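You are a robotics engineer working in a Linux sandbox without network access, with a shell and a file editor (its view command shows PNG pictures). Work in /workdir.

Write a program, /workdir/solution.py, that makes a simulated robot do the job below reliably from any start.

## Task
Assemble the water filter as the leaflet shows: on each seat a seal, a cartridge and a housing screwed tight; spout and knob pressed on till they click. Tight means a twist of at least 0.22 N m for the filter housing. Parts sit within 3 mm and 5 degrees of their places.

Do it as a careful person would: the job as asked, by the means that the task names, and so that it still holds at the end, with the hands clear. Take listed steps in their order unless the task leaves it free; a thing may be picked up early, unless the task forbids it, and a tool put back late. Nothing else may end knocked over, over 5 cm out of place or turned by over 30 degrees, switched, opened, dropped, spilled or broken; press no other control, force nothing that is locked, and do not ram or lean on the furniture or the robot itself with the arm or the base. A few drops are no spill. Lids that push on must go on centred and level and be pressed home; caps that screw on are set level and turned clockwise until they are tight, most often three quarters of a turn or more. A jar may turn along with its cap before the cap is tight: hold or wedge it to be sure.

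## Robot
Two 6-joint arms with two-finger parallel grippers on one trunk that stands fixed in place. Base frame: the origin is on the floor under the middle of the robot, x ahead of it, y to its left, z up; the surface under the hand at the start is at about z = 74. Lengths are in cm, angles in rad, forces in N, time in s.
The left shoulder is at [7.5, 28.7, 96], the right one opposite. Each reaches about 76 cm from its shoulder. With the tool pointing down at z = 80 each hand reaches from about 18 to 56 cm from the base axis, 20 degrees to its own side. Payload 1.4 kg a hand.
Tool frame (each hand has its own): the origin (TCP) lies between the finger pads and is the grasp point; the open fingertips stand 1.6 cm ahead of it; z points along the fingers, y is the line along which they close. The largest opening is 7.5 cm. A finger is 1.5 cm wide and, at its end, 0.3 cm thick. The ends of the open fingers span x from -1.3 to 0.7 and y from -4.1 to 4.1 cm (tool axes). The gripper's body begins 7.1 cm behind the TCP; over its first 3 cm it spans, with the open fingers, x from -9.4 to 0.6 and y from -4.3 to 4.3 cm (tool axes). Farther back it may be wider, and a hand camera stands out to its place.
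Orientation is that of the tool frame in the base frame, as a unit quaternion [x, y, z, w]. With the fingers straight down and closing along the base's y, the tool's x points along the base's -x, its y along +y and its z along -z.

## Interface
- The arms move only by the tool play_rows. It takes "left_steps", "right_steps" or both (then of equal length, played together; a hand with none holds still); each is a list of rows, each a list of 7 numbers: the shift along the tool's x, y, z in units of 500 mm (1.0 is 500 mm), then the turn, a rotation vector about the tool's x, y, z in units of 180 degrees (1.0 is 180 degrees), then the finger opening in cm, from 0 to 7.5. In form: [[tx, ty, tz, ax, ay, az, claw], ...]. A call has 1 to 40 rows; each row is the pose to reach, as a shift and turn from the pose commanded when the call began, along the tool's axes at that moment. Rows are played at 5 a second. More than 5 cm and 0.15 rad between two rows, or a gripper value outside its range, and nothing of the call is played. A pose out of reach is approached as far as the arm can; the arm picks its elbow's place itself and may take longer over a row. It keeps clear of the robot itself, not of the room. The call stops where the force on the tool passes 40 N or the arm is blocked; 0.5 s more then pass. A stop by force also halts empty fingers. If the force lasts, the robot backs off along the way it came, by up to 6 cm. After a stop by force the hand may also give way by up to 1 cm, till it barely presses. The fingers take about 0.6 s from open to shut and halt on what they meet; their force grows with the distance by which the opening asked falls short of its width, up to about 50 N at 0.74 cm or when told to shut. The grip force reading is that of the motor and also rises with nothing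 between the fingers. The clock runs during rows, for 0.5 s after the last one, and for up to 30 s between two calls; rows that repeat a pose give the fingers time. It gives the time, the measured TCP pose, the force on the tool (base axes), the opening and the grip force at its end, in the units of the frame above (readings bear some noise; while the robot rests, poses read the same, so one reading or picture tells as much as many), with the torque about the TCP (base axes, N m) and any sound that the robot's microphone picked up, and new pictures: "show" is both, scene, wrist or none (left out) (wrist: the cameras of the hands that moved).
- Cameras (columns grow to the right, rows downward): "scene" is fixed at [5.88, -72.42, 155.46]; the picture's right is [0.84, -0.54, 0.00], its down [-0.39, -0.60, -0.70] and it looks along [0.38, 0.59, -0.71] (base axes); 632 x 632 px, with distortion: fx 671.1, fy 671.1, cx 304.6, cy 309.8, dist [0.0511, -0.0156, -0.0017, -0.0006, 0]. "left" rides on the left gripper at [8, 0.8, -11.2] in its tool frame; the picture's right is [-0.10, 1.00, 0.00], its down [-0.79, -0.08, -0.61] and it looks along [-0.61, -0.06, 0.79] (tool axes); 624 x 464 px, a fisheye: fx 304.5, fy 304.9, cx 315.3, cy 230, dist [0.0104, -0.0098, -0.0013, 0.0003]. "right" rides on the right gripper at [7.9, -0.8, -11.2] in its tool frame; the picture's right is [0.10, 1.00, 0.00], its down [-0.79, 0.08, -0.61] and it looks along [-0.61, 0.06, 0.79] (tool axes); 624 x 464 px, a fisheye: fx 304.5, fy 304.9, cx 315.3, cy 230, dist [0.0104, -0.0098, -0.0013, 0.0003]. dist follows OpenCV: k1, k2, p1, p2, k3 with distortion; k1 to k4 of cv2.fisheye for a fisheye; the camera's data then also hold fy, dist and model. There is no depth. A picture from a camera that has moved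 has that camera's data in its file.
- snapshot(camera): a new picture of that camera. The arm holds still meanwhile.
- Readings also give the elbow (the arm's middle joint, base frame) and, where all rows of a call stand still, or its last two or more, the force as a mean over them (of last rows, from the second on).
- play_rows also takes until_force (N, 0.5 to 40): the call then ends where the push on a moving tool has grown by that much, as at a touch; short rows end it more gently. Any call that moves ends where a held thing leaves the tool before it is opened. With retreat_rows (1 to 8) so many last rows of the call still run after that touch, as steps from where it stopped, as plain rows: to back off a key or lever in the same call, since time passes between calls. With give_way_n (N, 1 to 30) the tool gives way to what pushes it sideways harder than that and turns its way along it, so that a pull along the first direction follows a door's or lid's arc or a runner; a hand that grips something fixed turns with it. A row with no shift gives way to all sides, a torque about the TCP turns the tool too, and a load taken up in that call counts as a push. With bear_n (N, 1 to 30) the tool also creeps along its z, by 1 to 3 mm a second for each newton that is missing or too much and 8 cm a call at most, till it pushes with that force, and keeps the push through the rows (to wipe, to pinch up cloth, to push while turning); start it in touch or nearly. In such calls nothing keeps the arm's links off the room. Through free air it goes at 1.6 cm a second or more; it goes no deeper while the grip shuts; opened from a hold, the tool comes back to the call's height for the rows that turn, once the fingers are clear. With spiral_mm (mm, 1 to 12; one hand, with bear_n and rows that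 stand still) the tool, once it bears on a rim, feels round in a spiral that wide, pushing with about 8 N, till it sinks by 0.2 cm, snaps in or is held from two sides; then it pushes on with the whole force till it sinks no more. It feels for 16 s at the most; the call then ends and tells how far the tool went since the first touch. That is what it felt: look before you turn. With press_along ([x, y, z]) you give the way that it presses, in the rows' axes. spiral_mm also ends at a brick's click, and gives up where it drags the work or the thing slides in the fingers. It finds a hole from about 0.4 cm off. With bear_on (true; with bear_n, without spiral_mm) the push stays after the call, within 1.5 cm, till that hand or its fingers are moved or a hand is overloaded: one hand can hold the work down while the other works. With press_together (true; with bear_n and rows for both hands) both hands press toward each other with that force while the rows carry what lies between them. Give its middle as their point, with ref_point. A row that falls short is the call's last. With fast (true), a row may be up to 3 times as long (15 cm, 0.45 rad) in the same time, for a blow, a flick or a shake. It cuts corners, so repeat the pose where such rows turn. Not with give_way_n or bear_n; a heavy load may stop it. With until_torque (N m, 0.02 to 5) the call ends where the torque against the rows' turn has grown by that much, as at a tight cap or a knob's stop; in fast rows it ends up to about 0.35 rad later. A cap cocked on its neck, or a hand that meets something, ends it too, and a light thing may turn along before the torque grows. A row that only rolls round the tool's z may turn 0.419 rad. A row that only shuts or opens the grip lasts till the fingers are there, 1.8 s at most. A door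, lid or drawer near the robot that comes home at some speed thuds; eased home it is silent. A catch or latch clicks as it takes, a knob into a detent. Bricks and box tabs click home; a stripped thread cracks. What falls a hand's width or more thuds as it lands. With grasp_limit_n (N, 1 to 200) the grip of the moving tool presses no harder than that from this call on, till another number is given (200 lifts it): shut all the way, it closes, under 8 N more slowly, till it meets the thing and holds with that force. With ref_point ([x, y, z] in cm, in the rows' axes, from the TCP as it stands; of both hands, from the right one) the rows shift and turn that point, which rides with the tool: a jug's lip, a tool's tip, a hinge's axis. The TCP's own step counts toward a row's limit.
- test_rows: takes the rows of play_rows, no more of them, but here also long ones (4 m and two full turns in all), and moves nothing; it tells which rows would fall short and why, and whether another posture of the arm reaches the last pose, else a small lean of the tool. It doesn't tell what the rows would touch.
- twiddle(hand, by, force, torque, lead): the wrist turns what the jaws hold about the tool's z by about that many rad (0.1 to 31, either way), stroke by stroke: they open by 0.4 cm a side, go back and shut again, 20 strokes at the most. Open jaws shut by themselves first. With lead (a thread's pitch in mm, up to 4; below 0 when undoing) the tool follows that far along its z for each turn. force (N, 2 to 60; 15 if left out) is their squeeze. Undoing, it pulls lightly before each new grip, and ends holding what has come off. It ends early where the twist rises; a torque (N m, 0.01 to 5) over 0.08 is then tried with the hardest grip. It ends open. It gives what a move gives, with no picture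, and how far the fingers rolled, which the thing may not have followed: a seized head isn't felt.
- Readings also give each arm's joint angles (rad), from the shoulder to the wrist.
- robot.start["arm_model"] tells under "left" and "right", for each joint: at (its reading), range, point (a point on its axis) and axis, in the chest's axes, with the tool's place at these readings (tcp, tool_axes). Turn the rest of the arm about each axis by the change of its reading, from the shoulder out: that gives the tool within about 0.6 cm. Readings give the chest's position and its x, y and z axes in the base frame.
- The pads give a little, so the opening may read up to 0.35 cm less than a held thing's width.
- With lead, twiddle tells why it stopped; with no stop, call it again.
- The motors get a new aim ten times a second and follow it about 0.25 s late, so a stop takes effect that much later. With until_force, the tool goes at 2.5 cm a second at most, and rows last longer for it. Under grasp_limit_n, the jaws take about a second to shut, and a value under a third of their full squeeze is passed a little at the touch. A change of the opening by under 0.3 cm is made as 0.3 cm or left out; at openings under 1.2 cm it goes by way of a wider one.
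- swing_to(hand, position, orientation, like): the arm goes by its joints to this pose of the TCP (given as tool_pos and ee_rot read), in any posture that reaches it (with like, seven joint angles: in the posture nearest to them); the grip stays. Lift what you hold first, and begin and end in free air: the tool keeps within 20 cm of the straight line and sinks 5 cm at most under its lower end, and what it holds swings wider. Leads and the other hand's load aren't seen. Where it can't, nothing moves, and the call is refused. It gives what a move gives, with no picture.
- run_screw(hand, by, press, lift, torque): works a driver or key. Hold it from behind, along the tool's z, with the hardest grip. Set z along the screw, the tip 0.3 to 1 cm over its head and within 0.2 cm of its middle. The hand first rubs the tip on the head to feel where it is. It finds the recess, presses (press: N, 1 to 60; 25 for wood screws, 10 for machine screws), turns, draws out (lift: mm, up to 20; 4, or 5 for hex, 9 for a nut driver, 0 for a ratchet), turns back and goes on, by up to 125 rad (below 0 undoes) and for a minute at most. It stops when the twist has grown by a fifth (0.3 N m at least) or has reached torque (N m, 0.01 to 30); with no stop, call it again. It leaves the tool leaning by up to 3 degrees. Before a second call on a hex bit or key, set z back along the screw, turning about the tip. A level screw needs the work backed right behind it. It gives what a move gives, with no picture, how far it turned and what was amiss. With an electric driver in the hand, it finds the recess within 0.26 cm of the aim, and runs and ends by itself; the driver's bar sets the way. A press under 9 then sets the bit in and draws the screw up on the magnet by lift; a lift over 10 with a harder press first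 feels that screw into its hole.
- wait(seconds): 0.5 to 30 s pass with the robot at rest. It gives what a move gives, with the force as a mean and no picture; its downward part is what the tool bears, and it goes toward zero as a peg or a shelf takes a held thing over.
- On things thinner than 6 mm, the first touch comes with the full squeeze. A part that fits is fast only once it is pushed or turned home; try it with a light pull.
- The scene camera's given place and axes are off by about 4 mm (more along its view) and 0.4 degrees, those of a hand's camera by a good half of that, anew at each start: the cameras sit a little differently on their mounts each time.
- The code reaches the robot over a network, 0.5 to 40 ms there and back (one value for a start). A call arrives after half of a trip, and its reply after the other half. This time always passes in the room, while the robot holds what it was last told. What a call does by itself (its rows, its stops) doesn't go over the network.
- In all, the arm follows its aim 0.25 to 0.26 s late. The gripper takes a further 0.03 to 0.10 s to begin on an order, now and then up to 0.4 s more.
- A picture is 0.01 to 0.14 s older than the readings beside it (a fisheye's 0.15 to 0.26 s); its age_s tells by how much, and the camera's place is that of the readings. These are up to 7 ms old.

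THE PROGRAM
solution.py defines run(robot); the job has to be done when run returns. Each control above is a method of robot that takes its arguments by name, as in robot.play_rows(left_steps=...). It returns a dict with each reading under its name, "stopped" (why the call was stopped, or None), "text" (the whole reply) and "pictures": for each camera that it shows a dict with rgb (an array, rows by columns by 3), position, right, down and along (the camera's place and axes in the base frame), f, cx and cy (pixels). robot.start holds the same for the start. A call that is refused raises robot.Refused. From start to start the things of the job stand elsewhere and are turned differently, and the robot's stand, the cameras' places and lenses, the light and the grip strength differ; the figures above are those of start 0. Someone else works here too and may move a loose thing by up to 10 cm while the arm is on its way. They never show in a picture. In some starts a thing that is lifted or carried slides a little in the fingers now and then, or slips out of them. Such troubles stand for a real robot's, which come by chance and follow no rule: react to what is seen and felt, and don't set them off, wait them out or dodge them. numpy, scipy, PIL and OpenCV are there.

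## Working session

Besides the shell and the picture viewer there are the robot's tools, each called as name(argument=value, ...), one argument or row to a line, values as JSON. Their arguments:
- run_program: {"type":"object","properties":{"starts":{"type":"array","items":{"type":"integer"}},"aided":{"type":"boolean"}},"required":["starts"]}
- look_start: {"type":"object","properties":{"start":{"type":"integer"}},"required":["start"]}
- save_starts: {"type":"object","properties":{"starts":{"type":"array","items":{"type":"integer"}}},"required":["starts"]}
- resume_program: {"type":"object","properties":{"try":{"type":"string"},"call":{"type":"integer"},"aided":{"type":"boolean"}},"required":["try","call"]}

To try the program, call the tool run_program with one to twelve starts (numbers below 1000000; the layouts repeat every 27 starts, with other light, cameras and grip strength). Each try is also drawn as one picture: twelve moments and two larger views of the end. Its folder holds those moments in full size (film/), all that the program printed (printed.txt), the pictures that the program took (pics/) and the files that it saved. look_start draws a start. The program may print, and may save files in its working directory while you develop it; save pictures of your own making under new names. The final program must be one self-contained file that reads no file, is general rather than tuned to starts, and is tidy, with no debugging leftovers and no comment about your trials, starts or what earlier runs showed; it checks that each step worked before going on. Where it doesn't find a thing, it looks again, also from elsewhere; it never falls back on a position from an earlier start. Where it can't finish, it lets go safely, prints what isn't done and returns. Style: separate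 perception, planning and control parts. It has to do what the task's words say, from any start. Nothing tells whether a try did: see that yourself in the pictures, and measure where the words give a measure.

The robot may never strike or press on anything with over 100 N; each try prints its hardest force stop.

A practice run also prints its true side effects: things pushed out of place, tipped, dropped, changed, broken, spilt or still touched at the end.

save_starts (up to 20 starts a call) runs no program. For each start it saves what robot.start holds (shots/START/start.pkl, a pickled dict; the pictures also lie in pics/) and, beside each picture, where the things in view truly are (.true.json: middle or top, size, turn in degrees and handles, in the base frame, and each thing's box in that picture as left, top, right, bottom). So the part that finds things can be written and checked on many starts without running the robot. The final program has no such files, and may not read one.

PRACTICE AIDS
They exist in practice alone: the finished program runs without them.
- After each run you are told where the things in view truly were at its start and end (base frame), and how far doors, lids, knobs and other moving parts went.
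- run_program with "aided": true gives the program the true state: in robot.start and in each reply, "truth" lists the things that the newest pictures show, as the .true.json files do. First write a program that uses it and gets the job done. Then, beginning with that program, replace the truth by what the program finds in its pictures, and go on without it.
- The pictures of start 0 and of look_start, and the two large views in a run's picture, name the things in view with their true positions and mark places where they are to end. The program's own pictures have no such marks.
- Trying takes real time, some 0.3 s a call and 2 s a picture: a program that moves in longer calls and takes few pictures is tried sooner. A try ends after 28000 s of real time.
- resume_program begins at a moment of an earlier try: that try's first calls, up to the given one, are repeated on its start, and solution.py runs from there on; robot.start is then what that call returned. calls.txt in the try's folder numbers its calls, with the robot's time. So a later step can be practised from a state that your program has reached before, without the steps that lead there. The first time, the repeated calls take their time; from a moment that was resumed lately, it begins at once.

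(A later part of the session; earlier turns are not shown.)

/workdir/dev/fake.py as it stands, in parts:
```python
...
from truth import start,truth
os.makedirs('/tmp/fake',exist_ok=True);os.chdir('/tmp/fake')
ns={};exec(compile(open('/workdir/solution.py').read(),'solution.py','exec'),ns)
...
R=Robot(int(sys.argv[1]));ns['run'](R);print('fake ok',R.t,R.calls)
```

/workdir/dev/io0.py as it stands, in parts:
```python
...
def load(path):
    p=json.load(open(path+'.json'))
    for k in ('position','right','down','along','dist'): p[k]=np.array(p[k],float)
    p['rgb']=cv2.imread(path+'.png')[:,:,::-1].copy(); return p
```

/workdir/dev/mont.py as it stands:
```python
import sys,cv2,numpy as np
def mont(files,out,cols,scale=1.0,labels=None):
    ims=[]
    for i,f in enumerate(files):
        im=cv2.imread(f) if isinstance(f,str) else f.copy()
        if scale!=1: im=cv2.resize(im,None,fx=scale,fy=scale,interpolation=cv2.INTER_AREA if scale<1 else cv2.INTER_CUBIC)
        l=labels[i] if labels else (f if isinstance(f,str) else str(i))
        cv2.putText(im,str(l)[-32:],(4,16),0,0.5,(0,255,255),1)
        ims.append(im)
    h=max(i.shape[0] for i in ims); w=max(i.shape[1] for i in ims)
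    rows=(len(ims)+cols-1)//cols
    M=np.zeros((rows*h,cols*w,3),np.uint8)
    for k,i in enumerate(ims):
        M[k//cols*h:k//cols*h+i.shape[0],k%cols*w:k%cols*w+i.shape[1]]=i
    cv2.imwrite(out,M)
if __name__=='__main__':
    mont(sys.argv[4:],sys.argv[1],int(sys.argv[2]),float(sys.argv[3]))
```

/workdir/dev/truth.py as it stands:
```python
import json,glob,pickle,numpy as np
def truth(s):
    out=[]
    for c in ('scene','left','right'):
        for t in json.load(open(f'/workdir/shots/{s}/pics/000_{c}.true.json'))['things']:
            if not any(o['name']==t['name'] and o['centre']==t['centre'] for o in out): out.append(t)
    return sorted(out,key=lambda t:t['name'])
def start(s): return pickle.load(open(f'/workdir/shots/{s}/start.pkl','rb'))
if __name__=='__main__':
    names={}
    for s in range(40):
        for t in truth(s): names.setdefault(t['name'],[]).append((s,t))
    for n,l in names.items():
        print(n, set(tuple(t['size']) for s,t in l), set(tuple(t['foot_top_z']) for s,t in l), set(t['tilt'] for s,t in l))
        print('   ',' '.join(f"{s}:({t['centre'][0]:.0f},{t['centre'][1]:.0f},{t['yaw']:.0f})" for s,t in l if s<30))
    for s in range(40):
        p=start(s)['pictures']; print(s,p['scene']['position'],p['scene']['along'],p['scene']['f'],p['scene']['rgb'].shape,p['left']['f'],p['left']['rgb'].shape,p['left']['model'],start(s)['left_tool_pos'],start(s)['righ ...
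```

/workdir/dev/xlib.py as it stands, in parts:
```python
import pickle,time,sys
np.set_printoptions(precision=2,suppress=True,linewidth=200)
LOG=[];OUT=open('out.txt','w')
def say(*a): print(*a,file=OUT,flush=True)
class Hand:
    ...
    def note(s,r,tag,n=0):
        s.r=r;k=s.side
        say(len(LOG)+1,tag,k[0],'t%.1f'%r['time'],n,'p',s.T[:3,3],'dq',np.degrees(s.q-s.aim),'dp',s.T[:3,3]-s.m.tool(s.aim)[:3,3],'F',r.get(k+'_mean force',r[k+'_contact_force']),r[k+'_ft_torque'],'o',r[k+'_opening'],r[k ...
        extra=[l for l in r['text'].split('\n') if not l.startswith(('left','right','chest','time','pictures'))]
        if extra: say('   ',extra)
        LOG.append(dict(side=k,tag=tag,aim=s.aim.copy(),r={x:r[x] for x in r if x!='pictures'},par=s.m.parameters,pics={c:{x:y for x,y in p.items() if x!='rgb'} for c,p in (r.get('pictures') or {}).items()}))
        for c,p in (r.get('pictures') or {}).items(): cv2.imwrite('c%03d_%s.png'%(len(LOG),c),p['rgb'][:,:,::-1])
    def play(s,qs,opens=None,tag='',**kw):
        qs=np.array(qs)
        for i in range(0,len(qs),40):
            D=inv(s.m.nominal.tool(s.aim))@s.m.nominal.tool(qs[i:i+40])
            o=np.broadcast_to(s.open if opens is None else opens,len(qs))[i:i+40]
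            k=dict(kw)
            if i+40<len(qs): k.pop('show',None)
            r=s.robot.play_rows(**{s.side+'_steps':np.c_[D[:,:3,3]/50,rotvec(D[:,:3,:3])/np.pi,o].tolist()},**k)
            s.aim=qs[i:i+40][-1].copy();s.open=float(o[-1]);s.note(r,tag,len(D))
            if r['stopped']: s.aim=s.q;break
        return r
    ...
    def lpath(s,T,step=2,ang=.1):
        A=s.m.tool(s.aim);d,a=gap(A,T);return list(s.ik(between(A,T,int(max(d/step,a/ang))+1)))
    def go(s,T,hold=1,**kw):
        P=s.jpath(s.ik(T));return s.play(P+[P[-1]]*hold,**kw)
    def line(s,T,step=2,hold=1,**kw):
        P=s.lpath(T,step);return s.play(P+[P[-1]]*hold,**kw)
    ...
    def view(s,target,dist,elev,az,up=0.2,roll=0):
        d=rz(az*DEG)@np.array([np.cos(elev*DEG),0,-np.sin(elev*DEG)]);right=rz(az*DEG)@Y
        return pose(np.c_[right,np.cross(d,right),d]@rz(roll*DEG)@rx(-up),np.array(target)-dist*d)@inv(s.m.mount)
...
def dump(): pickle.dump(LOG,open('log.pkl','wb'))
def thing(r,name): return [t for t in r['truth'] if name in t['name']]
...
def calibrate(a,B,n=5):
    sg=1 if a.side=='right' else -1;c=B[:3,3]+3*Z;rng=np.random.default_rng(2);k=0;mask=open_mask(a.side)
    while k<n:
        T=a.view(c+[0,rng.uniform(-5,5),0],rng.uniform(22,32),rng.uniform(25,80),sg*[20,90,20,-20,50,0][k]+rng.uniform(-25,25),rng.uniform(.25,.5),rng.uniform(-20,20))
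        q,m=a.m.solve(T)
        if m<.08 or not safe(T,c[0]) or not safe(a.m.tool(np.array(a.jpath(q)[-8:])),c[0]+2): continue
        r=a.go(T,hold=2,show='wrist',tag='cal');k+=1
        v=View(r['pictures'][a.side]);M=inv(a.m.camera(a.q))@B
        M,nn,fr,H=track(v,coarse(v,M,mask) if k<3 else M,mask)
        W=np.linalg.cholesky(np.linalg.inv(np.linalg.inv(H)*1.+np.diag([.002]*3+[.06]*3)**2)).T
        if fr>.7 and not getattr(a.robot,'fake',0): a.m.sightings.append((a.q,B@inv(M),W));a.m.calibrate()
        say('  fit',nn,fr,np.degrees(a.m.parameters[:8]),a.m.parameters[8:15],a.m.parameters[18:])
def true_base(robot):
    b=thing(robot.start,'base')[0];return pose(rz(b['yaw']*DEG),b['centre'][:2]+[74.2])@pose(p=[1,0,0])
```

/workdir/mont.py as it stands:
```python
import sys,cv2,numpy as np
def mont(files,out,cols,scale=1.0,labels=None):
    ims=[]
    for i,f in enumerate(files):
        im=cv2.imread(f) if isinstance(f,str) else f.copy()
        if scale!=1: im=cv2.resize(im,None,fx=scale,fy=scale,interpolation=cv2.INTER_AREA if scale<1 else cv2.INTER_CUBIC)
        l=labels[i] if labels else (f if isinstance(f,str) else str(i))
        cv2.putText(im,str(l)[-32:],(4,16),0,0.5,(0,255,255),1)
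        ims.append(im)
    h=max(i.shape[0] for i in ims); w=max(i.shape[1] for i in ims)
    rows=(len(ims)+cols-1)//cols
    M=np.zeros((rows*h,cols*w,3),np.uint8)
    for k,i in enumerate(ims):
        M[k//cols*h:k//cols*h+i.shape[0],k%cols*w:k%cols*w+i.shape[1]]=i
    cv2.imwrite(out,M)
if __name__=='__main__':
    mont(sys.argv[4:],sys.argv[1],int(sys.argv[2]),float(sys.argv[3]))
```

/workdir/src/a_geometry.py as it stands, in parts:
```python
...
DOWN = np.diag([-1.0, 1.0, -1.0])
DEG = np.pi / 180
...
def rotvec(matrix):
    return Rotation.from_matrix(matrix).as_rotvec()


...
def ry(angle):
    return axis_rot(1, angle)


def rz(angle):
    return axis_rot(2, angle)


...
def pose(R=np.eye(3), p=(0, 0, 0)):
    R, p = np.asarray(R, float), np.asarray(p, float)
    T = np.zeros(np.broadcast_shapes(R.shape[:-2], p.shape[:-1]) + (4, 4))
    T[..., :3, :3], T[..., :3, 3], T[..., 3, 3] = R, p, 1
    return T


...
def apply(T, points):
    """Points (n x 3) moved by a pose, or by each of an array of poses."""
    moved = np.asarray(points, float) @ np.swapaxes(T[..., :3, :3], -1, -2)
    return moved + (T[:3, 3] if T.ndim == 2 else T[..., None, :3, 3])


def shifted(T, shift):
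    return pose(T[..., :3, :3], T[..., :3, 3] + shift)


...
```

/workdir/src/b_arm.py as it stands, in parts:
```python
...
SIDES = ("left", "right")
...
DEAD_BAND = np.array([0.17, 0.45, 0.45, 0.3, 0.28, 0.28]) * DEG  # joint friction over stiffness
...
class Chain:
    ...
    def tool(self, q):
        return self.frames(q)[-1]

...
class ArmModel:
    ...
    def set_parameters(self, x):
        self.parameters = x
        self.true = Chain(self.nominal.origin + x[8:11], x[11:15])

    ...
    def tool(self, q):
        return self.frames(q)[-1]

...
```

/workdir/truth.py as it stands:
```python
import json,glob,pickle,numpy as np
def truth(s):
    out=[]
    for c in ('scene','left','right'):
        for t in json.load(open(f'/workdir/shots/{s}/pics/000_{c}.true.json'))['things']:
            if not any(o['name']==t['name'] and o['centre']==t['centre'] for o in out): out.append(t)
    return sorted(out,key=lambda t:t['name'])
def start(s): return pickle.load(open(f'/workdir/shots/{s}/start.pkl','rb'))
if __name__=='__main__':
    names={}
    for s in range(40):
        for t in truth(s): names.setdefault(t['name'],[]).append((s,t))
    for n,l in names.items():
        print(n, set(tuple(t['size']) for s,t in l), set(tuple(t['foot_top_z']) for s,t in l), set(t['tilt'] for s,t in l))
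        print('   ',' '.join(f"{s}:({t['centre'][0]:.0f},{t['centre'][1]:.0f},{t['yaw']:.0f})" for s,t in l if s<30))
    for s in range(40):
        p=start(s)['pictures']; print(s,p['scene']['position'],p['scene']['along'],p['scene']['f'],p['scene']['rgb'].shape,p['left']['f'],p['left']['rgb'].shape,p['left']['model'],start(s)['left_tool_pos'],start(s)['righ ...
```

```bash
cd /workdir/runs/006_start21 && sed -e 's/  */ /g' -e 's/\[ /[/g' -e 's/ \]/]/g' out.txt | grep -v "^ \[" | cut -c1-190 | sed -n '1,120p'
```

```text
1 r t2.8 11 p [24.98 -45.16 98.] dq [0. 0.35 -0.29 0.16 -0.48 0.06] dp [-0.02 -0.16 0.] F [1.7, -0.8, 0.2] [-0.05, 0.01, -0.01] o 7.5 0.0 
2 cal l t5.7 12 p [42.95 -6.01 87.29] dq [0.16 -0.52 0. 0.31 -0.22 -0.08] dp [0.02 0.09 0.39] F [-0.54, 0.8, 0.78] [0.01, 0.04, -0.01] o 7.5 0.0 
 fit 273 0.9222972972972973 [0. 0. 0. 0. 0. 0. 0.5 0.5] [0. 0. 0. 0. 0. 0. 0.] [0. 0. 0.]
3 cal l t9.6 16 p [45.42 0.5 93.45] dq [-0.18 0.05 -0.37 0.26 0.26 0.44] dp [-0.04 -0.1 0.12] F [-3.14, 0.95, -1.01] [-0.02, -0.01, 0.03] o 7.5 0.1 
 fit 187 0.9033816425120773 [0. 0. 0. 0. 0. 0. 0.5 0.5] [0. 0. 0. 0. 0. 0. 0.] [0. 0. 0.]
4 cal l t12.7 12 p [42.69 -5.67 89.25] dq [0.24 -0.15 0.06 -0.04 -0.46 -0.24] dp [0.07 0.07 0.08] F [0.88, -0.26, 0.49] [0.01, 0.0, -0.02] o 7.5 0.1 
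 fit 201 0.8481012658227848 [0. 0. 0. 0. 0. 0. 0.5 0.5] [0. 0. 0. 0. 0. 0. 0.] [0. 0. 0.]
5 cal l t15.9 13 p [38.98 -10.32 93.29] dq [0.14 -0.27 -0.11 0.18 0.1 -0.06] dp [0.1 0.13 0.28] F [-1.93, 3.18, -1.33] [0.05, -0.03, 0.01] o 7.5 0.0 
 fit 219 0.8690476190476191 [0. 0. 0. 0. 0. 0. 0.5 0.5] [0. 0. 0. 0. 0. 0. 0.] [0. 0. 0.]
6 cal l t19.1 13 p [42.18 -1.52 94.8] dq [-0.05 -0.08 0.87 -0.39 0.08 0.15] dp [-0.11 0.05 -0.33] F [5.15, -4.53, 2.13] [0.07, 0.02, 0.04] o 7.5 0.0 
 fit 238 0.8263888888888888 [0. 0. 0. 0. 0. 0. 0.5 0.5] [0. 0. 0. 0. 0. 0. 0.] [0. 0. 0.]
7 l t21.1 7 p [37.98 13.99 89.85] dq [-0.03 0.3 -0.05 -0.01 -0.09 -0.35] dp [-0.02 -0.01 -0.15] F [2.4, -0.9, 0.8] [-0.01, 0.03, -0.03] o 7.5 0.0 
8 open l t22.4 4 p [37.97 13.99 89.84] dq [-0.03 0.31 -0.04 -0. -0.09 -0.35] dp [-0.03 -0.01 -0.16] F [1.66, -1.09, 0.41] [0.03, -0.01, 0.0] o 7.5 0.1 
9 open l t24.0 4 p [37.95 14. 89.8] dq [-0.02 0.32 0.04 -0.04 -0.09 -0.23] dp [-0.05 -0. -0.2] F [1.7, -1.07, 0.38] [0.01, 0.03, -0.03] o 5.6 0.1 
10 open l t25.6 4 p [37.95 14. 89.8] dq [-0.02 0.31 0.05 -0.03 -0.08 -0.12] dp [-0.05 -0. -0.2] F [1.8, -1.13, 0.11] [-0.03, 0.04, -0.04] o 3.5 0.1 
11 open l t27.1 4 p [37.95 13.99 89.8] dq [-0.07 0.31 0.04 -0.04 0. -0.23] dp [-0.05 -0.01 -0.2] F [1.38, -0.84, -0.06] [-0.01, 0.0, 0.03] o 1.5 0.1 
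12 open l t28.7 4 p [37.94 13.99 89.8] dq [-0.08 0.31 0.05 -0.03 0. -0.23] dp [-0.06 -0.01 -0.2] F [1.26, -0.81, 0.15] [-0.03, -0.02, 0.01] o 0.0 47.0 
13 l t30.1 4 p [38.16 13.83 82.18] dq [-0.17 -0.09 -0.37 0.05 0.02 -0.12] dp [0.16 -0.17 0.18] F [0.9, -0.3, 1.3] [0.0, 0.04, -0.01] o 0.0 45.7 
14 servo l t31.1 2 p [37.9 14.09 81.77] dq [-0.05 0.09 -0.43 0.15 -0.1 -0.17] dp [0.14 -0.12 0.1] F [-1.1, 0.2, 0.3] [-0.01, 0.0, -0.01] o 0.0 45.6 
 err [0.12 0.45 -0.06 0.15 -0.1 0.05] [-0.1 0.09 -0.23]
15 servo l t32.0 2 p [37.9 14.01 81.78] dq [0.08 0.8 -0.46 0.36 -0.21 -0.17] dp [-0.06 0.03 -0.29] F [0.4, 0.7, -0.5] [0.0, 0.01, -0.05] o 0.0 46.4 
 err [-0.06 0.44 -0.1 0.12 0.01 0.05] [-0.1 0.01 -0.22]
16 servo l t32.9 2 p [37.99 13.94 81.98] dq [-0.01 0.78 -0.4 0.25 -0.08 -0.05] dp [-0.05 -0. -0.32] F [1.3, 0.7, -0.3] [-0.03, 0.03, -0.01] o 0.0 46.7 
 err [-0.14 -0.01 0.07 -0.12 0.14 0.17] [-0.01 -0.06 -0.02]
17 servo l t33.9 2 p [37.92 13.99 82.08] dq [-0.11 0.54 -0.23 -0.29 0.02 0.22] dp [0.09 -0.13 -0.26] F [0.7, -0.3, 0.0] [-0.02, 0.0, -0.01] o 0.0 45.8 
 err [0.03 -0.26 0.24 -0.05 -0.21 -0.01] [-0.07 -0.01 0.08]
18 dither (2, 6, 1, 1) l t36.4 10 p [38.01 14.03 81.98] dq [0.03 0.02 0.02 -0.04 0.03 -0.01] dp [0.02 0.03 -0.02] F [0.3, 0.6, -0.2] [-0.02, -0.03, 0.0] o 0.0 46.0 
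19 dither (2, 6, 1, -1) l t39.0 10 p [37.95 14.01 81.9] dq [0.01 0.04 0.2 -0.21 -0.1 -0.12] dp [-0.05 0.01 -0.1] F [-0.9, 0.4, -0.4] [-0.03, -0.01, 0.03] o 0.0 46.2 
20 dither (3, 8, 1, 1) l t41.9 12 p [37.93 14.07 81.99] dq [0.02 -0.04 0.11 0.05 0.02 -0.23] dp [-0.07 0.07 -0.01] F [-0.4, 0.1, -0.5] [-0.01, -0.01, -0.02] o 0.0 46.3 
21 dither (3, 8, 1, -1) l t44.9 12 p [37.93 14.08 81.99] dq [0.06 -0.15 0.27 -0.07 0.04 0.05] dp [-0.07 0.08 -0.01] F [-1.0, 0.3, -0.4] [0.04, 0.0, -0.05] o 0.0 45.4 
22 dither (4, 10, 1, 1) l t48.2 14 p [37.96 14.04 81.93] dq [0.09 -0.06 0.3 -0.26 -0.12 0.06] dp [-0.04 0.04 -0.07] F [-0.3, 0.4, 0.2] [-0.02, 0.01, -0.03] o 0.0 45.6 
23 dither (4, 10, 1, -1) l t51.5 14 p [37.9 14.05 81.93] dq [0. -0.01 0.23 -0.08 0.01 -0.] dp [-0.1 0.05 -0.08] F [-1.4, 1.5, 0.2] [0.0, -0.05, -0.01] o 0.0 46.2 
24 dither (2, 4, 2, 1) l t54.5 12 p [37.99 14.03 81.95] dq [0.08 0.06 0.04 -0.04 -0.12 -0.11] dp [-0.01 0.03 -0.05] F [1.0, -1.3, 0.3] [-0.02, 0.0, -0.01] o 0.0 46.5 
25 dither (2, 4, 2, -1) l t57.4 12 p [37.94 13.97 82.01] dq [-0.1 -0.06 0.07 0.03 0.1 0.18] dp [-0.06 -0.03 0.01] F [1.5, 0.4, 0.4] [-0.01, 0.0, 0.02] o 0.0 45.7 
26 dither (2.5, 6, 2, 1) l t61.2 16 p [38.09 14.07 82.05] dq [0.15 -0.16 0.1 -0.18 0.02 -0.] dp [0.09 0.07 0.05] F [0.8, -0.8, -0.6] [-0.01, -0.01, 0.04] o 0.0 45.4 
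27 dither (2.5, 6, 2, -1) l t64.9 16 p [38.03 13.95 82.03] dq [0.04 -0.04 -0.02 -0.07 -0.2 -0.] dp [0.03 -0.05 0.03] F [0.6, -0.3, 0.2] [0.0, 0.01, -0.01] o 0.0 45.9 
28 dither (1.6, 8, 2, 1) l t69.5 20 p [37.98 14.04 81.92] dq [0.07 0.1 0.07 -0.07 -0.07 -0.12] dp [-0.02 0.04 -0.08] F [-0.2, 0.1, 0.3] [-0.01, -0.01, -0.02] o 0.0 46.0 
29 dither (1.6, 8, 2, -1) l t74.0 20 p [37.97 13.97 81.97] dq [-0.02 -0.12 0.26 -0.28 -0.11 -0.11] dp [-0.03 -0.03 -0.03] F [1.4, -1.0, 0.0] [-0.04, 0.02, 0.02] o 0.0 45.8 
30 servo l t75.0 2 p [37.96 13.98 81.94] dq [-0.08 -0.4 0.57 -0.47 -0.05 0.24] dp [-0.08 -0.05 0.03] F [-2.4, 0.4, 0.1] [0.0, 0.02, -0.02] o 0.0 45.9 
 err [-0.08 -0.04 0.21 -0.19 0.17 0.46] [-0.04 -0.02 -0.06]
31 servo l t75.9 2 p [38.06 13.93 81.96] dq [-0.15 -0.12 0.29 -0.39 0.11 0.29] dp [-0.02 -0.08 -0.05] F [0.0, -0.8, 0.5] [0.0, -0.01, 0.0] o 0.0 45.5 
 err [-0.01 0.24 -0.27 0.08 -0.11 0.06] [0.06 -0.07 -0.04]
32 servo l t76.9 2 p [37.9 14.09 81.84] dq [-0.09 0.33 0.12 -0.14 -0.19 0.23] dp [-0.13 -0.08 -0.24] F [2.0, -0.7, -0.4] [-0.01, 0.02, 0.0] o 0.0 46.4 
 err [0.05 -0.03 0.48 -0.38 0.03 -0.] [-0.1 0.09 -0.17]
33 servo l t77.8 2 p [38.03 13.86 82.11] dq [-0.37 0.26 0.21 -0.17 -0.13 0.24] dp [-0.23 -0.22 -0.23] F [5.7, -1.2, -3.0] [-0.04, 0.04, -0.02] o 0.0 46.7 
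 err [-0.24 -0.1 -0.15 0.07 0.09 0.01] [0.03 -0.15 0.11]
34 l t80.4 10 p [54.93 19.9 87.74] dq [-0.25 0.4 -0.35 0.51 0.5 0.37] dp [-0.06 -0.1 -0.26] F [1.0, -1.2, -1.0] [0.04, 0.0, 0.04] o 0.0 46.1 
35 servo l t81.3 2 p [55.02 19.94 88.01] dq [-0.19 0.43 -0.31 0.33 0.09 0.34] dp [-0.04 -0.16 -0.25] F [1.1, -0.7, -0.2] [-0.01, 0.01, 0.04] o 0.0 46.4 
 err [0.06 0.03 0.04 -0.18 -0.41 -0.03] [0.02 -0.06 0.01]
36 servo l t82.3 2 p [54.85 20.2 87.78] dq [-0.07 0.4 0.01 -0.24 -0.23 0.11] dp [-0.01 -0.14 -0.28] F [2.0, 0.2, -0.9] [-0.02, 0.03, 0.0] o 0.0 46.3 
 err [0.18 -0. 0.35 0. -0.01 -0.26] [-0.15 0.2 -0.22]
37 servo l t83.2 2 p [55.13 19.92 88.27] dq [0.02 0.28 0.04 -0.11 -0.01 0.03] dp [-0.02 0.01 -0.23] F [5.6, -0.8, -0.6] [0.01, -0.05, -0.08] o 0.0 46.1 
 err [-0.12 -0.13 -0.32 0.13 0.22 0.26] [0.13 -0.08 0.27]
38 servo l t84.2 2 p [54.93 20.1 87.82] dq [0. -0.28 -0.11 0.08 0.09 0.08] dp [0.08 0.01 0.28] F [-0.1, 0.2, 0.0] [0.04, 0.01, 0.02] o 0.0 45.7 
 err [0.14 0.08 0.25 -0.16 -0.13 -0.14] [-0.07 0.1 -0.18]
39 dither (2, 6, 1, 1) l t86.7 10 p [54.88 20.06 87.8] dq [0.14 0.09 0.24 -0.06 -0.3 -0.14] dp [-0.12 0.06 -0.2] F [0.3, -1.7, 0.0] [0.0, -0.04, 0.0] o 0.0 45.9 
40 dither (2, 6, 1, -1) l t89.2 10 p [54.88 19.97 87.95] dq [-0.05 -0.18 0.45 -0.31 -0. 0.02] dp [-0.12 -0.03 -0.05] F [-0.6, -0.2, -0.3] [0.01, -0.04, 0.01] o 0.0 46.4 
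41 dither (3, 8, 1, 1) l t92.2 12 p [54.93 20.03 87.87] dq [-0.03 0.03 0.19 -0.09 0.12 -0.15] dp [-0.07 0.03 -0.13] F [1.5, 0.5, 0.0] [0.02, 0.03, 0.03] o 0.0 46.2 
42 dither (3, 8, 1, -1) l t95.1 12 p [54.94 19.98 87.93] dq [-0.04 0.03 0.04 0.1 -0. -0.03] dp [-0.06 -0.02 -0.07] F [-0.8, 0.6, -0.5] [-0.04, -0.02, 0.0] o 0.0 45.9 
43 dither (4, 10, 1, 1) l t98.5 14 p [54.98 20.08 87.93] dq [0.02 0.03 0.06 0.01 0.21 -0.03] dp [-0.02 0.08 -0.07] F [-0.4, 0.1, -0.8] [0.01, -0.02, 0.03] o 0.0 45.9 
44 dither (4, 10, 1, -1) l t101.8 14 p [54.9 20.13 87.82] dq [0.09 0.04 0.25 -0.04 0.11 -0.03] dp [-0.1 0.13 -0.18] F [-0.9, 0.1, -0.1] [0.01, -0.03, -0.01] o 0.0 46.2 
45 dither (2, 4, 2, 1) l t104.8 12 p [54.94 20.04 87.91] dq [0.1 0.02 0.16 -0.06 -0.21 -0.14] dp [-0.06 0.04 -0.09] F [-0.1, 1.0, -0.6] [-0.02, 0.0, 0.01] o 0.0 46.0 
46 dither (2, 4, 2, -1) l t107.7 12 p [54.85 20.03 87.76] dq [0.02 -0. 0.54 -0.42 -0.02 -0.03] dp [-0.15 0.03 -0.24] F [-1.2, -0.1, -1.2] [-0.01, -0.02, -0.03] o 0.0 45.8 
47 dither (2.5, 6, 2, 1) l t111.5 16 p [54.85 20.02 87.82] dq [-0.02 -0.04 0.41 -0.2 0. -0.15] dp [-0.15 0.02 -0.18] F [-0.3, -1.8, -0.2] [0.03, -0.03, 0.02] o 0.0 45.9 
48 dither (2.5, 6, 2, -1) l t115.2 16 p [54.94 20.05 87.91] dq [0.13 -0.03 0.32 -0.3 -0.2 0.15] dp [-0.06 0.05 -0.09] F [0.6, 0.8, -0.8] [-0.01, -0.05, -0.01] o 0.0 46.0 
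49 dither (1.6, 8, 2, 1) l t119.8 20 p [54.92 20.04 88.01] dq [0.13 -0.08 0.04 0.2 -0.3 -0.03] dp [-0.08 0.04 0.01] F [-1.1, 0.1, 0.4] [-0.01, 0.01, 0.03] o 0.0 45.8 
50 dither (1.6, 8, 2, -1) l t124.3 20 p [54.88 20.04 87.83] dq [0. -0. 0.34 -0.17 0.08 0.03] dp [-0.12 0.04 -0.17] F [0.6, 0.0, -0.3] [0.0, 0.01, 0.01] o 0.0 46.0 
51 servo l t125.2 2 p [54.86 19.99 87.86] dq [-0.06 -0.02 0.58 -0.23 0.32 0.03] dp [-0.22 0.07 -0.3] F [-0.4, 0.6, -0.4] [0.01, -0.02, -0.01] o 0.0 46.3 
 err [-0.06 -0.02 0.25 0.01 0.1 0.03] [-0.14 -0.01 -0.14]
52 servo l t126.2 2 p [54.99 19.92 88.08] dq [0.11 0.01 0.4 -0.02 -0.28 -0.03] dp [-0.21 0.05 -0.24] F [-0.1, 0.6, -1.1] [0.0, 0.0, 0.04] o 0.0 45.6 
 err [0.11 0.01 -0.18 0.22 -0.6 -0.03] [-0. -0.08 0.08]
53 servo l t127.1 2 p [54.81 20.04 87.72] dq [0.05 -0. 0.19 -0.07 -0.05 0.03] dp [-0.08 0.04 -0.1] F [0.6, 0.5, -0.8] [-0.04, 0.04, -0.01] o 0.0 46.2 
 err [-0.05 -0. 0.55 -0.31 0.22 0.03] [-0.19 0.04 -0.28]
54 servo l t128.1 2 p [54.86 19.9 87.87] dq [0.12 -0.02 0.69 -0.42 -0.2 0.03] dp [-0.22 0.07 -0.31] F [-2.2, 0.3, -0.3] [-0.03, -0.02, -0.04] o 0.0 46.2 
 err [0.01 -0.02 0.33 -0.18 -0.43 0.03] [-0.14 -0.1 -0.13]
55 l t130.6 10 p [41.98 16.97 86.11] dq [0.02 -0.4 0.38 -0.3 -0.21 -0.13] dp [-0.02 -0.03 0.1] F [-1.2, 0.4, -0.4] [0.01, -0.01, -0.05] o 0.0 46.1 
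56 l t132.4 6 p [41.86 16.96 78.25] dq [-0.03 -0.79 0.78 -0.3 -0.21 -0.02] dp [-0.14 -0.04 0.25] F [1.0, 0.8, 0.5] [0.0, -0.02, -0.01] o 0.0 45.8 
57 touch l t133.3 19 p [41.75 16.98 77.96] dq [-0.06 -9.35 -0.86 10.37 -0.22 -0.01] dp [-0.25 -0.03 6.96] F [0.5, 0.2, -0.2] [-0.04, 0.02, 0.02] o 0.0 46.2 stopped in row 2 (left hand): the 
58 zero l t134.5 3 p [41.74 16.95 77.96] dq [-0.04 0. -0. -0. -0.02 0.] dp [-0.01 -0.03 0.] F [-0.26, 0.44, -0.82] [0.03, 0.0, -0.01] o 0.0 45.7 
59 ff 5 l t135.8 4 p [41.73 17.14 77.33] dq [0.15 -0.44 -0.52 0.5 -0.25 -0.01] dp [0.27 -0.06 0.47] F [-0.8, -0.1, 0.99] [-0.01, 0.04, 0.0] o 0.0 46.6 
60 ff 10 l t137.2 4 p [41.36 17.4 76.12] dq [0.09 -0.22 -0.6 0.62 -0.05 0.01] dp [0.22 -0.02 0.36] F [-0.38, -0.18, 0.64] [-0.01, 0.02, -0.01] o 0.0 46.2 
61 ff 20 l t138.7 5 p [41.22 17.56 75.24] dq [0.09 -1.79 -1.37 1.75 -0.45 0.08] dp [0.82 -0.34 1.63] F [0.19, -0.39, 7.23] [0.0, -0.03, -0.02] o 0.0 46.2 
62 ff 30 l t140.2 5 p [41.19 17.57 75.1] dq [0.07 -4.2 -2.59 3.91 -1.21 0.09] dp [1.65 -0.86 3.57] F [-0.78, 0.2, 15.97] [-0.05, -0.13, 0.01] o 0.0 46.3 
63 ff 10 l t142.0 6 p [41.08 17.61 75.64] dq [0.2 0.57 -0.61 0.78 0.12 0.01] dp [-0.06 0.19 -0.12] F [-0.82, 0.2, -1.34] [0.0, -0.02, -0.01] o 0.0 45.8 
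64 ff 0 l t143.5 5 p [41.89 17.17 77.69] dq [0.18 0.8 -0.72 0.31 0.35 -0.11] dp [0.15 0.19 -0.27] F [0.37, -0.09, -1.03] [-0.02, -0.07, -0.03] o 0.0 45.7 
65 up l t145.3 6 p [42.08 17.11 81.81] dq [0.11 0.58 -0.5 0.28 0.18 -0.01] dp [0.08 0.11 -0.19] F [0.28, 0.02, -1.14] [-0.02, 0.0, -0.01] o 0.0 46.1 
66 d l t147.8 10 p [42.23 17. 82.25] dq [0.03 0.09 -0.82 0.56 0.19 -0.02] dp [0.24 0. 0.25] F [-1.4, 0.9, -0.3] [-0.01, 0.03, 0.0] o 0.0 45.9 
67 l t150.2 9 p [42.18 16.95 86.08] dq [-0.24 0.35 -0.83 0.74 0.68 0.28] dp [0.18 -0.05 0.08] F [1.7, -0.7, 2.1] [0.01, 0.1, 0.01] o 0.0 45.8 
68 l t151.7 5 p [42.41 17.01 78.45] dq [-0.04 -0.46 -0.83 1. 0.58 0.16] dp [0.41 0.01 0.45] F [-0.6, -0.1, 0.7] [0.03, 0.03, 0.02] o 0.0 45.5 
69 touch l t154.1 19 p [42.3 17.03 75.72] dq [-0.06 -10.98 0.02 11.03 0.57 0.05] dp [0.3 0.03 4.72] F [0.1, -0.7, 0.1] [0.03, 0.04, 0.05] o 0.0 46.1 stopped in row 9 (left hand): the force o
70 zero l t155.2 3 p [42.3 17.03 75.72] dq [0. 0. 0. 0. 0. 0.] dp [0. 0. 0.] F [-0.15, -0.53, 0.92] [0.04, -0.01, 0.03] o 0.0 45.8 
71 ff 5 l t156.8 5 p [42.19 17.06 75.65] dq [0.12 -1.26 -0.49 -4.01 -0.56 -0.01] dp [2.22 -0.8 1.74] F [1.11, -0.97, 3.14] [0.0, 0.02, 0.03] o 0.0 45.8 
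72 ff 10 l t158.3 5 p [42.09 17.04 75.56] dq [0.04 -2.49 -1.35 -7.37 -0.81 -0.03] dp [4.56 -1.69 3.23] F [1.96, -0.76, 7.58] [-0.02, 0.03, 0.04] o 0.0 45.9 
73 ff 20 l t160.3 7 p [41.59 17.21 75.16] dq [0.03 -4.86 -2.73 -13.87 -1.35 -0.22] dp [9.18 -3.33 5.24] F [0.94, -1.2, 15.68] [-0.09, -0.11, 0.01] o 0.0 45.5 
74 ff 30 l t162.5 6 p [42.63 16.78 75.82] dq [0.02 -7.53 -4.75 -23.27 -2.18 -0.24] dp [15.53 -5.63 7.28] F [2.85, -2.54, 22.76] [0.04, -0.02, -0.01] o 0.0 46.4 stopped in row 6 (left hand): 
75 ff 10 l t164.5 7 p [42.24 16.97 75.41] dq [-0.01 -1.96 -2.15 -6.68 -0.83 -0.14] dp [4.71 -1.76 3.08] F [1.21, -0.4, 9.48] [-0.09, -0.09, -0.04] o 0.0 45.7 
76 ff 0 l t166.4 7 p [42.53 16.91 75.69] dq [0.01 0.4 -0.87 0.68 -0.17 -0.] dp [0.24 -0.12 -0.03] F [0.51, -0.54, -0.25] [-0.07, -0.06, 0.01] o 0.0 46.2 
77 up l t168.4 7 p [40.92 17.38 80.48] dq [-0.14 2.11 -0.9 3.26 0.44 0.05] dp [-1.08 0.38 -1.52] F [0.86, 0.22, -2.18] [0.0, -0.01, -0.02] o 0.0 46.1 
78 d l t170.9 10 p [40.97 17.39 80.66] dq [-0.03 1.79 -0.84 3.27 0.29 0.16] dp [-1.03 0.39 -1.34] F [-0.5, 0.3, -0.9] [-0.02, -0.02, 0.01] o 0.0 46.1 
79 l t174.1 13 p [25.16 44.74 98.52] dq [-2.37 2.53 -3.03 3.37 2.97 2.57] dp [0.16 -0.26 0.52] F [-1.0, -0.9, -1.3] [0.01, -0.03, 0.0] o 0.0 45.8 
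80 r t177.2 13 p [37.6 -14.17 89.92] dq [-0.32 -0.22 0.71 0.24 0.8 0.4] dp [-0.4 -0.17 -0.08] F [-1.0, -0.9, 0.1] [0.09, 0.05, -0.01] o 7.5 0.1 
81 open r t178.6 4 p [37.61 -14.18 89.92] dq [-0.34 -0.24 0.74 0.18 0.79 0.41] dp [-0.39 -0.18 -0.08] F [-1.41, -0.81, -0.33] [0.06, 0.03, 0.04] o 7.5 0.0 
82 open r t180.1 4 p [37.64 -14.19 89.92] dq [-0.38 -0.24 0.72 0.16 0.8 0.4] dp [-0.36 -0.19 -0.08] F [-1.76, -0.82, -0.3] [0.07, 0.06, 0.02] o 5.6 0.1 
83 open r t181.7 4 p [37.68 -14.16 89.91] dq [-0.35 -0.23 0.72 0.04 0.79 0.4] dp [-0.32 -0.16 -0.09] F [0.37, 0.06, 0.04] [0.06, 0.01, 0.01] o 3.5 0.0 
84 open r t183.3 4 p [37.7 -14.15 89.91] dq [-0.35 -0.22 0.7 0. 0.79 0.4] dp [-0.29 -0.15 -0.09] F [-0.13, -0.38, -0.13] [0.05, 0.03, -0.01] o 1.5 0.1 
85 open r t184.8 4 p [37.72 -14.13 89.9] dq [-0.34 -0.22 0.7 -0.06 0.79 0.4] dp [-0.28 -0.13 -0.1] F [-0.17, -0.26, -0.28] [0.03, 0.05, 0.0] o 0.0 46.2 
```

```bash
cd /workdir && sed -i "s/not getattr(a.robot,'fake',0)/not os.environ.get('FAKE')/; s/^import pickle,time,sys/import pickle,time,sys,os/" dev/xlib.py && sed -i "s/^os.makedirs('\/tmp\/fake'/os.environ['FAKE']='1';os.makedirs('\/tmp\/fake'/" dev/fake.py && cd runs/006_start21 && grep -A1 -E "^(57|69|74) " out.txt | cut -c150-700; python3 ../../mont.py ../../v/a.png 3 0.8 c008_left.png c009_left.png c010_left.png c011_left.png c012_left.png c083_right.png
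```

```text
.0 46.2 stopped in row 2 (left hand): the force on the tool changed by as much as was asked; the commanded pose now lies on the row's line, as far along as the tool got 
g as the tool got"]

 0.0 46.1 stopped in row 9 (left hand): the force on the tool changed by as much as was asked; the commanded pose now lies on the row's line, as far along as the tool got 
g as the tool got"]

-0.01] o 0.0 46.4 stopped in row 6 (left hand): the arm was blocked (hand on something outside); the commanded pose is now the measured one 
```

View /workdir/v/a.png

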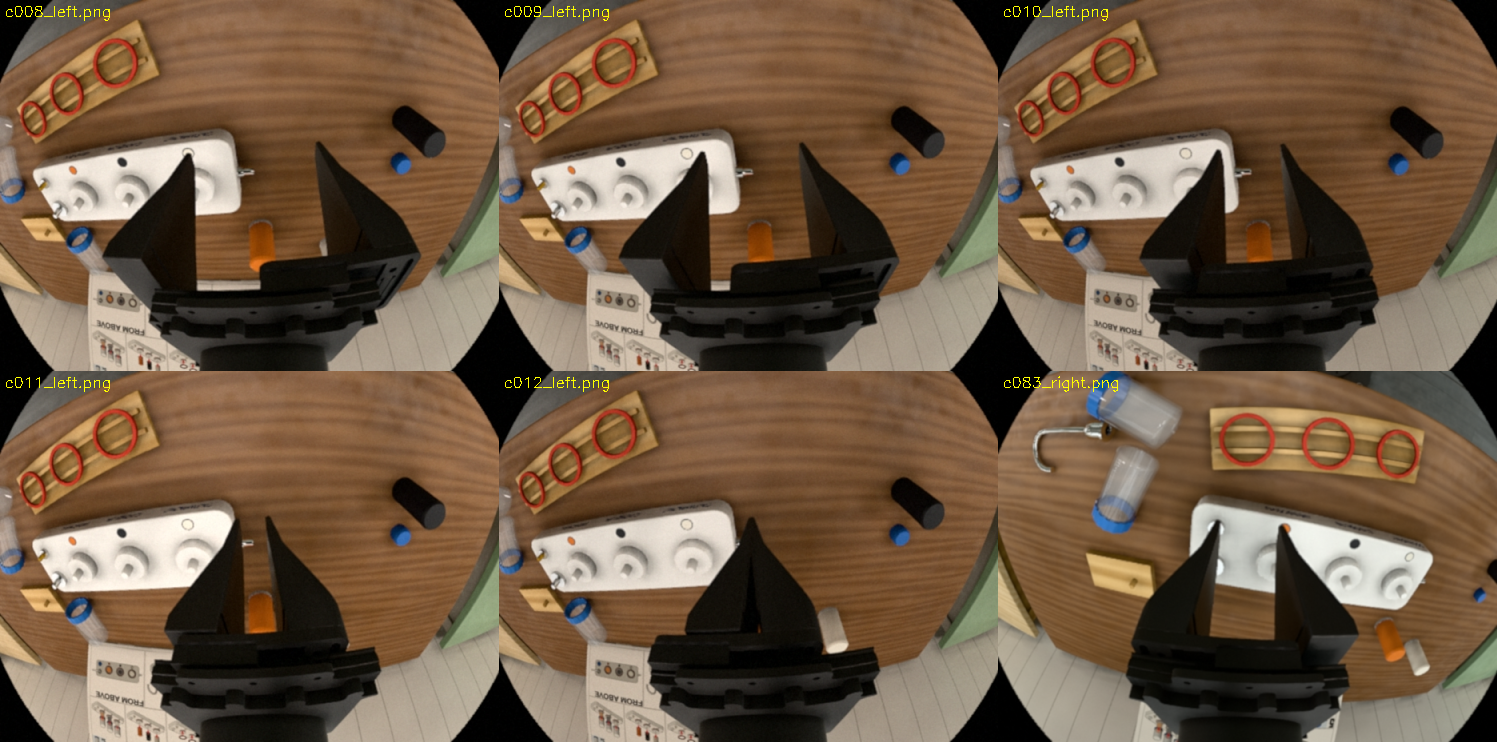

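```bash
cd /workdir && cat >> dev/xlib.py <<'E'
SG=np.array([1,1,-1,1,1,1])
def dith(q,amp=2.2,n=6,hold=2): return [q+SG*DEAD_BAND*amp*(1-i/n)*(-1)**i for i in range(n)]+[q]*hold
def settle(a,T=None,step=2,**kw):
    P=[] if T is None else a.lpath(T,step)
    return a.play(P+dith(P[-1] if P else a.aim),**kw)
def orient(side,p,tilt,az=0,roll=0):
    b=np.arctan2(p[1]-(30 if side=='left' else -30),p[0]-6)+az*DEG
    return rz(b)@ry(-tilt*DEG)@DOWN@rz(roll*DEG)
def tell(r,*names):
    for n in names:
        for t in thing(r,n): say('      T',t['name'],t['centre'],'yaw',t['yaw'],'tilt',t.get('tilt'))
def restore(robot,run,call):
    s=int(run.split('start')[1]);st=pickle.load(open('/workdir/shots/%d/start.pkl'%s,'rb'));LOG[:]=pickle.load(open('/workdir/runs/%s/log.pkl'%run,'rb'))[:call]
    now=robot.start;class_=type('R',(),dict(start=st));H=[]
    for k in SIDES:
        h=Hand(class_,k);h.robot=robot;h.r=now;l=[x for x in LOG if x['side']==k and 'aim' in x]
        if l: h.aim=l[-1].get('after',l[-1]['aim']);h.m.set_parameters(l[-1]['par']);h.open=l[-1]['open']
        H.append(h)
    return H
E
python3 - <<'E'
s=open('/workdir/dev/xlib.py').read()
s=s.replace("LOG.append(dict(side=k,tag=tag,","LOG.append(dict(side=k,tag=tag,open=s.open,")
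s=s.replace("if r['stopped']: s.aim=s.q;break","if r['stopped']: s.aim=s.q;LOG[-1]['after']=s.aim.copy();break")
s=s.replace("""extra=[l for l in r['text'].split('\\n') if not l.startswith(('left','right','chest','time','pictures'))]""","""extra=[l for l in r['text'].split('\\n') if not l.startswith(('left','right','chest','time','pictures','stopped'))]""")
s=s.replace("def say(*a): print(*a,file=OUT,flush=True)","def say(*a): print(' '.join(' '.join(str(x).split()).replace('[ ','[').replace(' ]',']') for x in a),file=OUT,flush=True)")
s=s.replace("'dq',np.degrees(s.q-s.aim),","'dr',np.degrees(rotvec(s.T[:3,:3]@s.m.tool(s.aim)[:3,:3].T)).round(1),")
s=s.replace("r.get(k+'_mean force',r[k+'_contact_force']),r[k+'_ft_torque']","np.round(r.get(k+'_mean force',r[k+'_contact_force']),1),np.array(r[k+'_ft_torque'])")
open('/workdir/dev/xlib.py','w').write(s)
E
cat > dev/x4.py <<'E'
def run(robot):
  try:
    B=true_base(robot);L=Hand(robot,'left');R=Hand(robot,'right')
    L.go(pose(DOWN,[25,45,98]));calibrate(R,B,6);R.go(pose(DOWN,[25,-45,98]));calibrate(L,B,6)
    ring=sorted(thing(robot.start,'sealing'),key=lambda t:t['centre'][1])[1];p=np.array(ring['centre'],float);p[2]=75.85
    seat=apply(B,[[-2.7,0,3.1]])[0]
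    T=R.view(seat+Z,22,25,50,.45);R.go(T,show='wrist',tag='obs')
    Rg=orient('left',p,15);G0=pose(Rg,p)@pose(p=[0,0,-1.35])
    L.go(shifted(G0,4*Z),opens=6.8);r=settle(L,show='wrist',tag='pre');tell(r,'sealing')
    r=settle(L,G0,1,show='wrist',tag='at');tell(r,'sealing')
    for o in (5.9,5.5):
        r=L.play([L.aim]*4,o,show='wrist',tag='close');tell(r,'sealing')
    r=L.line(shifted(G0,5*Z),show='wrist',tag='lift');tell(r,'sealing')
    G1=pose(orient('left',seat,15),seat+.3*Z)@pose(p=[0,0,-1.35])
    L.line(shifted(G0,9*Z));L.go(shifted(G1,6*Z));r=settle(L,shifted(G1,2.2*Z),show='wrist',tag='above');tell(r,'sealing');say('seat',seat)
    r=R.play([R.aim],show='wrist',tag='obs')
    r=settle(L,G1,.5,show='wrist',tag='down');tell(r,'sealing')
    r=R.play([R.aim],show='wrist',tag='obs')
    r=L.play([L.aim]*3,6.6);r=L.line(shifted(G1,6*Z),show='wrist',tag='off');tell(r,'sealing')
    r=R.play([R.aim],show='wrist',tag='obs')
  finally: dump()
E
cat > xb.sh <<'E'
cat src/a_geometry.py src/b_arm.py dev/xvis.py dev/xlib.py dev/$1.py > solution.py
E
sh xb.sh x4; python3 dev/fake.py 21 2>&1 | tail -5; grep -n UNREACH /tmp/fake/out.txt | head
```

```text
fake ok 75.6 30
```

run_program(
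  starts=[21],
  aided=true,
)

```text
start 21: the program ran to its end; ended at 74 s after 30 calls; force stops 0; side effects: none; picture: runs/007_start21/film.png
truly, at the start (base frame, cm): water filter base middle [47.0, -4.0, 77.3], turned -91.0 degrees; sealing ring middle [31.3, 0.1, 75.8], turned -81.0 degrees; white sediment cartridge middle [65.9, 25.4, 77.8], turned -91.0 degrees; sealing ring middle [32.7, -8.3, 75.8], turned -81.0 degrees; black carbon cartridge middle [42.5, 34.4, 77.8], turned 146.0 degrees; sealing ring middle [34.1, -16.6, 75.8], turned -81.0 degrees; orange mineral cartridge middle [59.8, 13.4, 77.8], turned -134.0 degrees; filter housing middle [61.9, -21.1, 76.8], turned -3.0 degrees; filter housing middle [31.8, -28.5, 76.8], turned 63.0 degrees; filter housing middle [40.7, -30.1, 76.8], turned 152.0 degrees; swivel spout middle [36.2, -41.3, 75.0], turned -3.0 degrees; tap knob middle [49.2, 34.9, 74.9], turned -170.0 degrees; seal rest middle [32.7, -8.3, 74.8], turned -81.0 degrees; spout holder middle [56.5, -34.0, 75.5], turned -90.0 degrees
truly, at the end (base frame, cm): water filter base middle [47.0, -4.0, 77.3], turned -91.0 degrees; sealing ring middle [31.3, 0.1, 75.8], turned -81.0 degrees; white sediment cartridge middle [65.9, 25.4, 77.8], turned -91.0 degrees; sealing ring middle [32.7, -8.3, 75.8], turned -81.0 degrees; black carbon cartridge middle [42.5, 34.4, 77.8], turned 146.0 degrees; sealing ring middle [34.1, -16.6, 75.8], turned -81.0 degrees; orange mineral cartridge middle [59.8, 13.4, 77.8], turned -134.0 degrees; filter housing middle [61.9, -21.1, 76.8], turned -3.0 degrees; filter housing middle [31.8, -28.5, 76.8], turned 63.0 degrees; filter housing middle [40.7, -30.1, 76.8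], turned 152.0 degrees; swivel spout middle [36.2, -41.3, 75.0], turned -3.0 degrees; tap knob middle [49.2, 34.9, 74.9], turned -170.0 degrees; seal rest middle [32.7, -8.3, 74.8], turned -81.0 degrees; spout holder middle [56.5, -34.0, 75.5], turned -90.0 degrees; leaflet middle [83.2, -9.4, 87.3], turned -97.0 degrees
```

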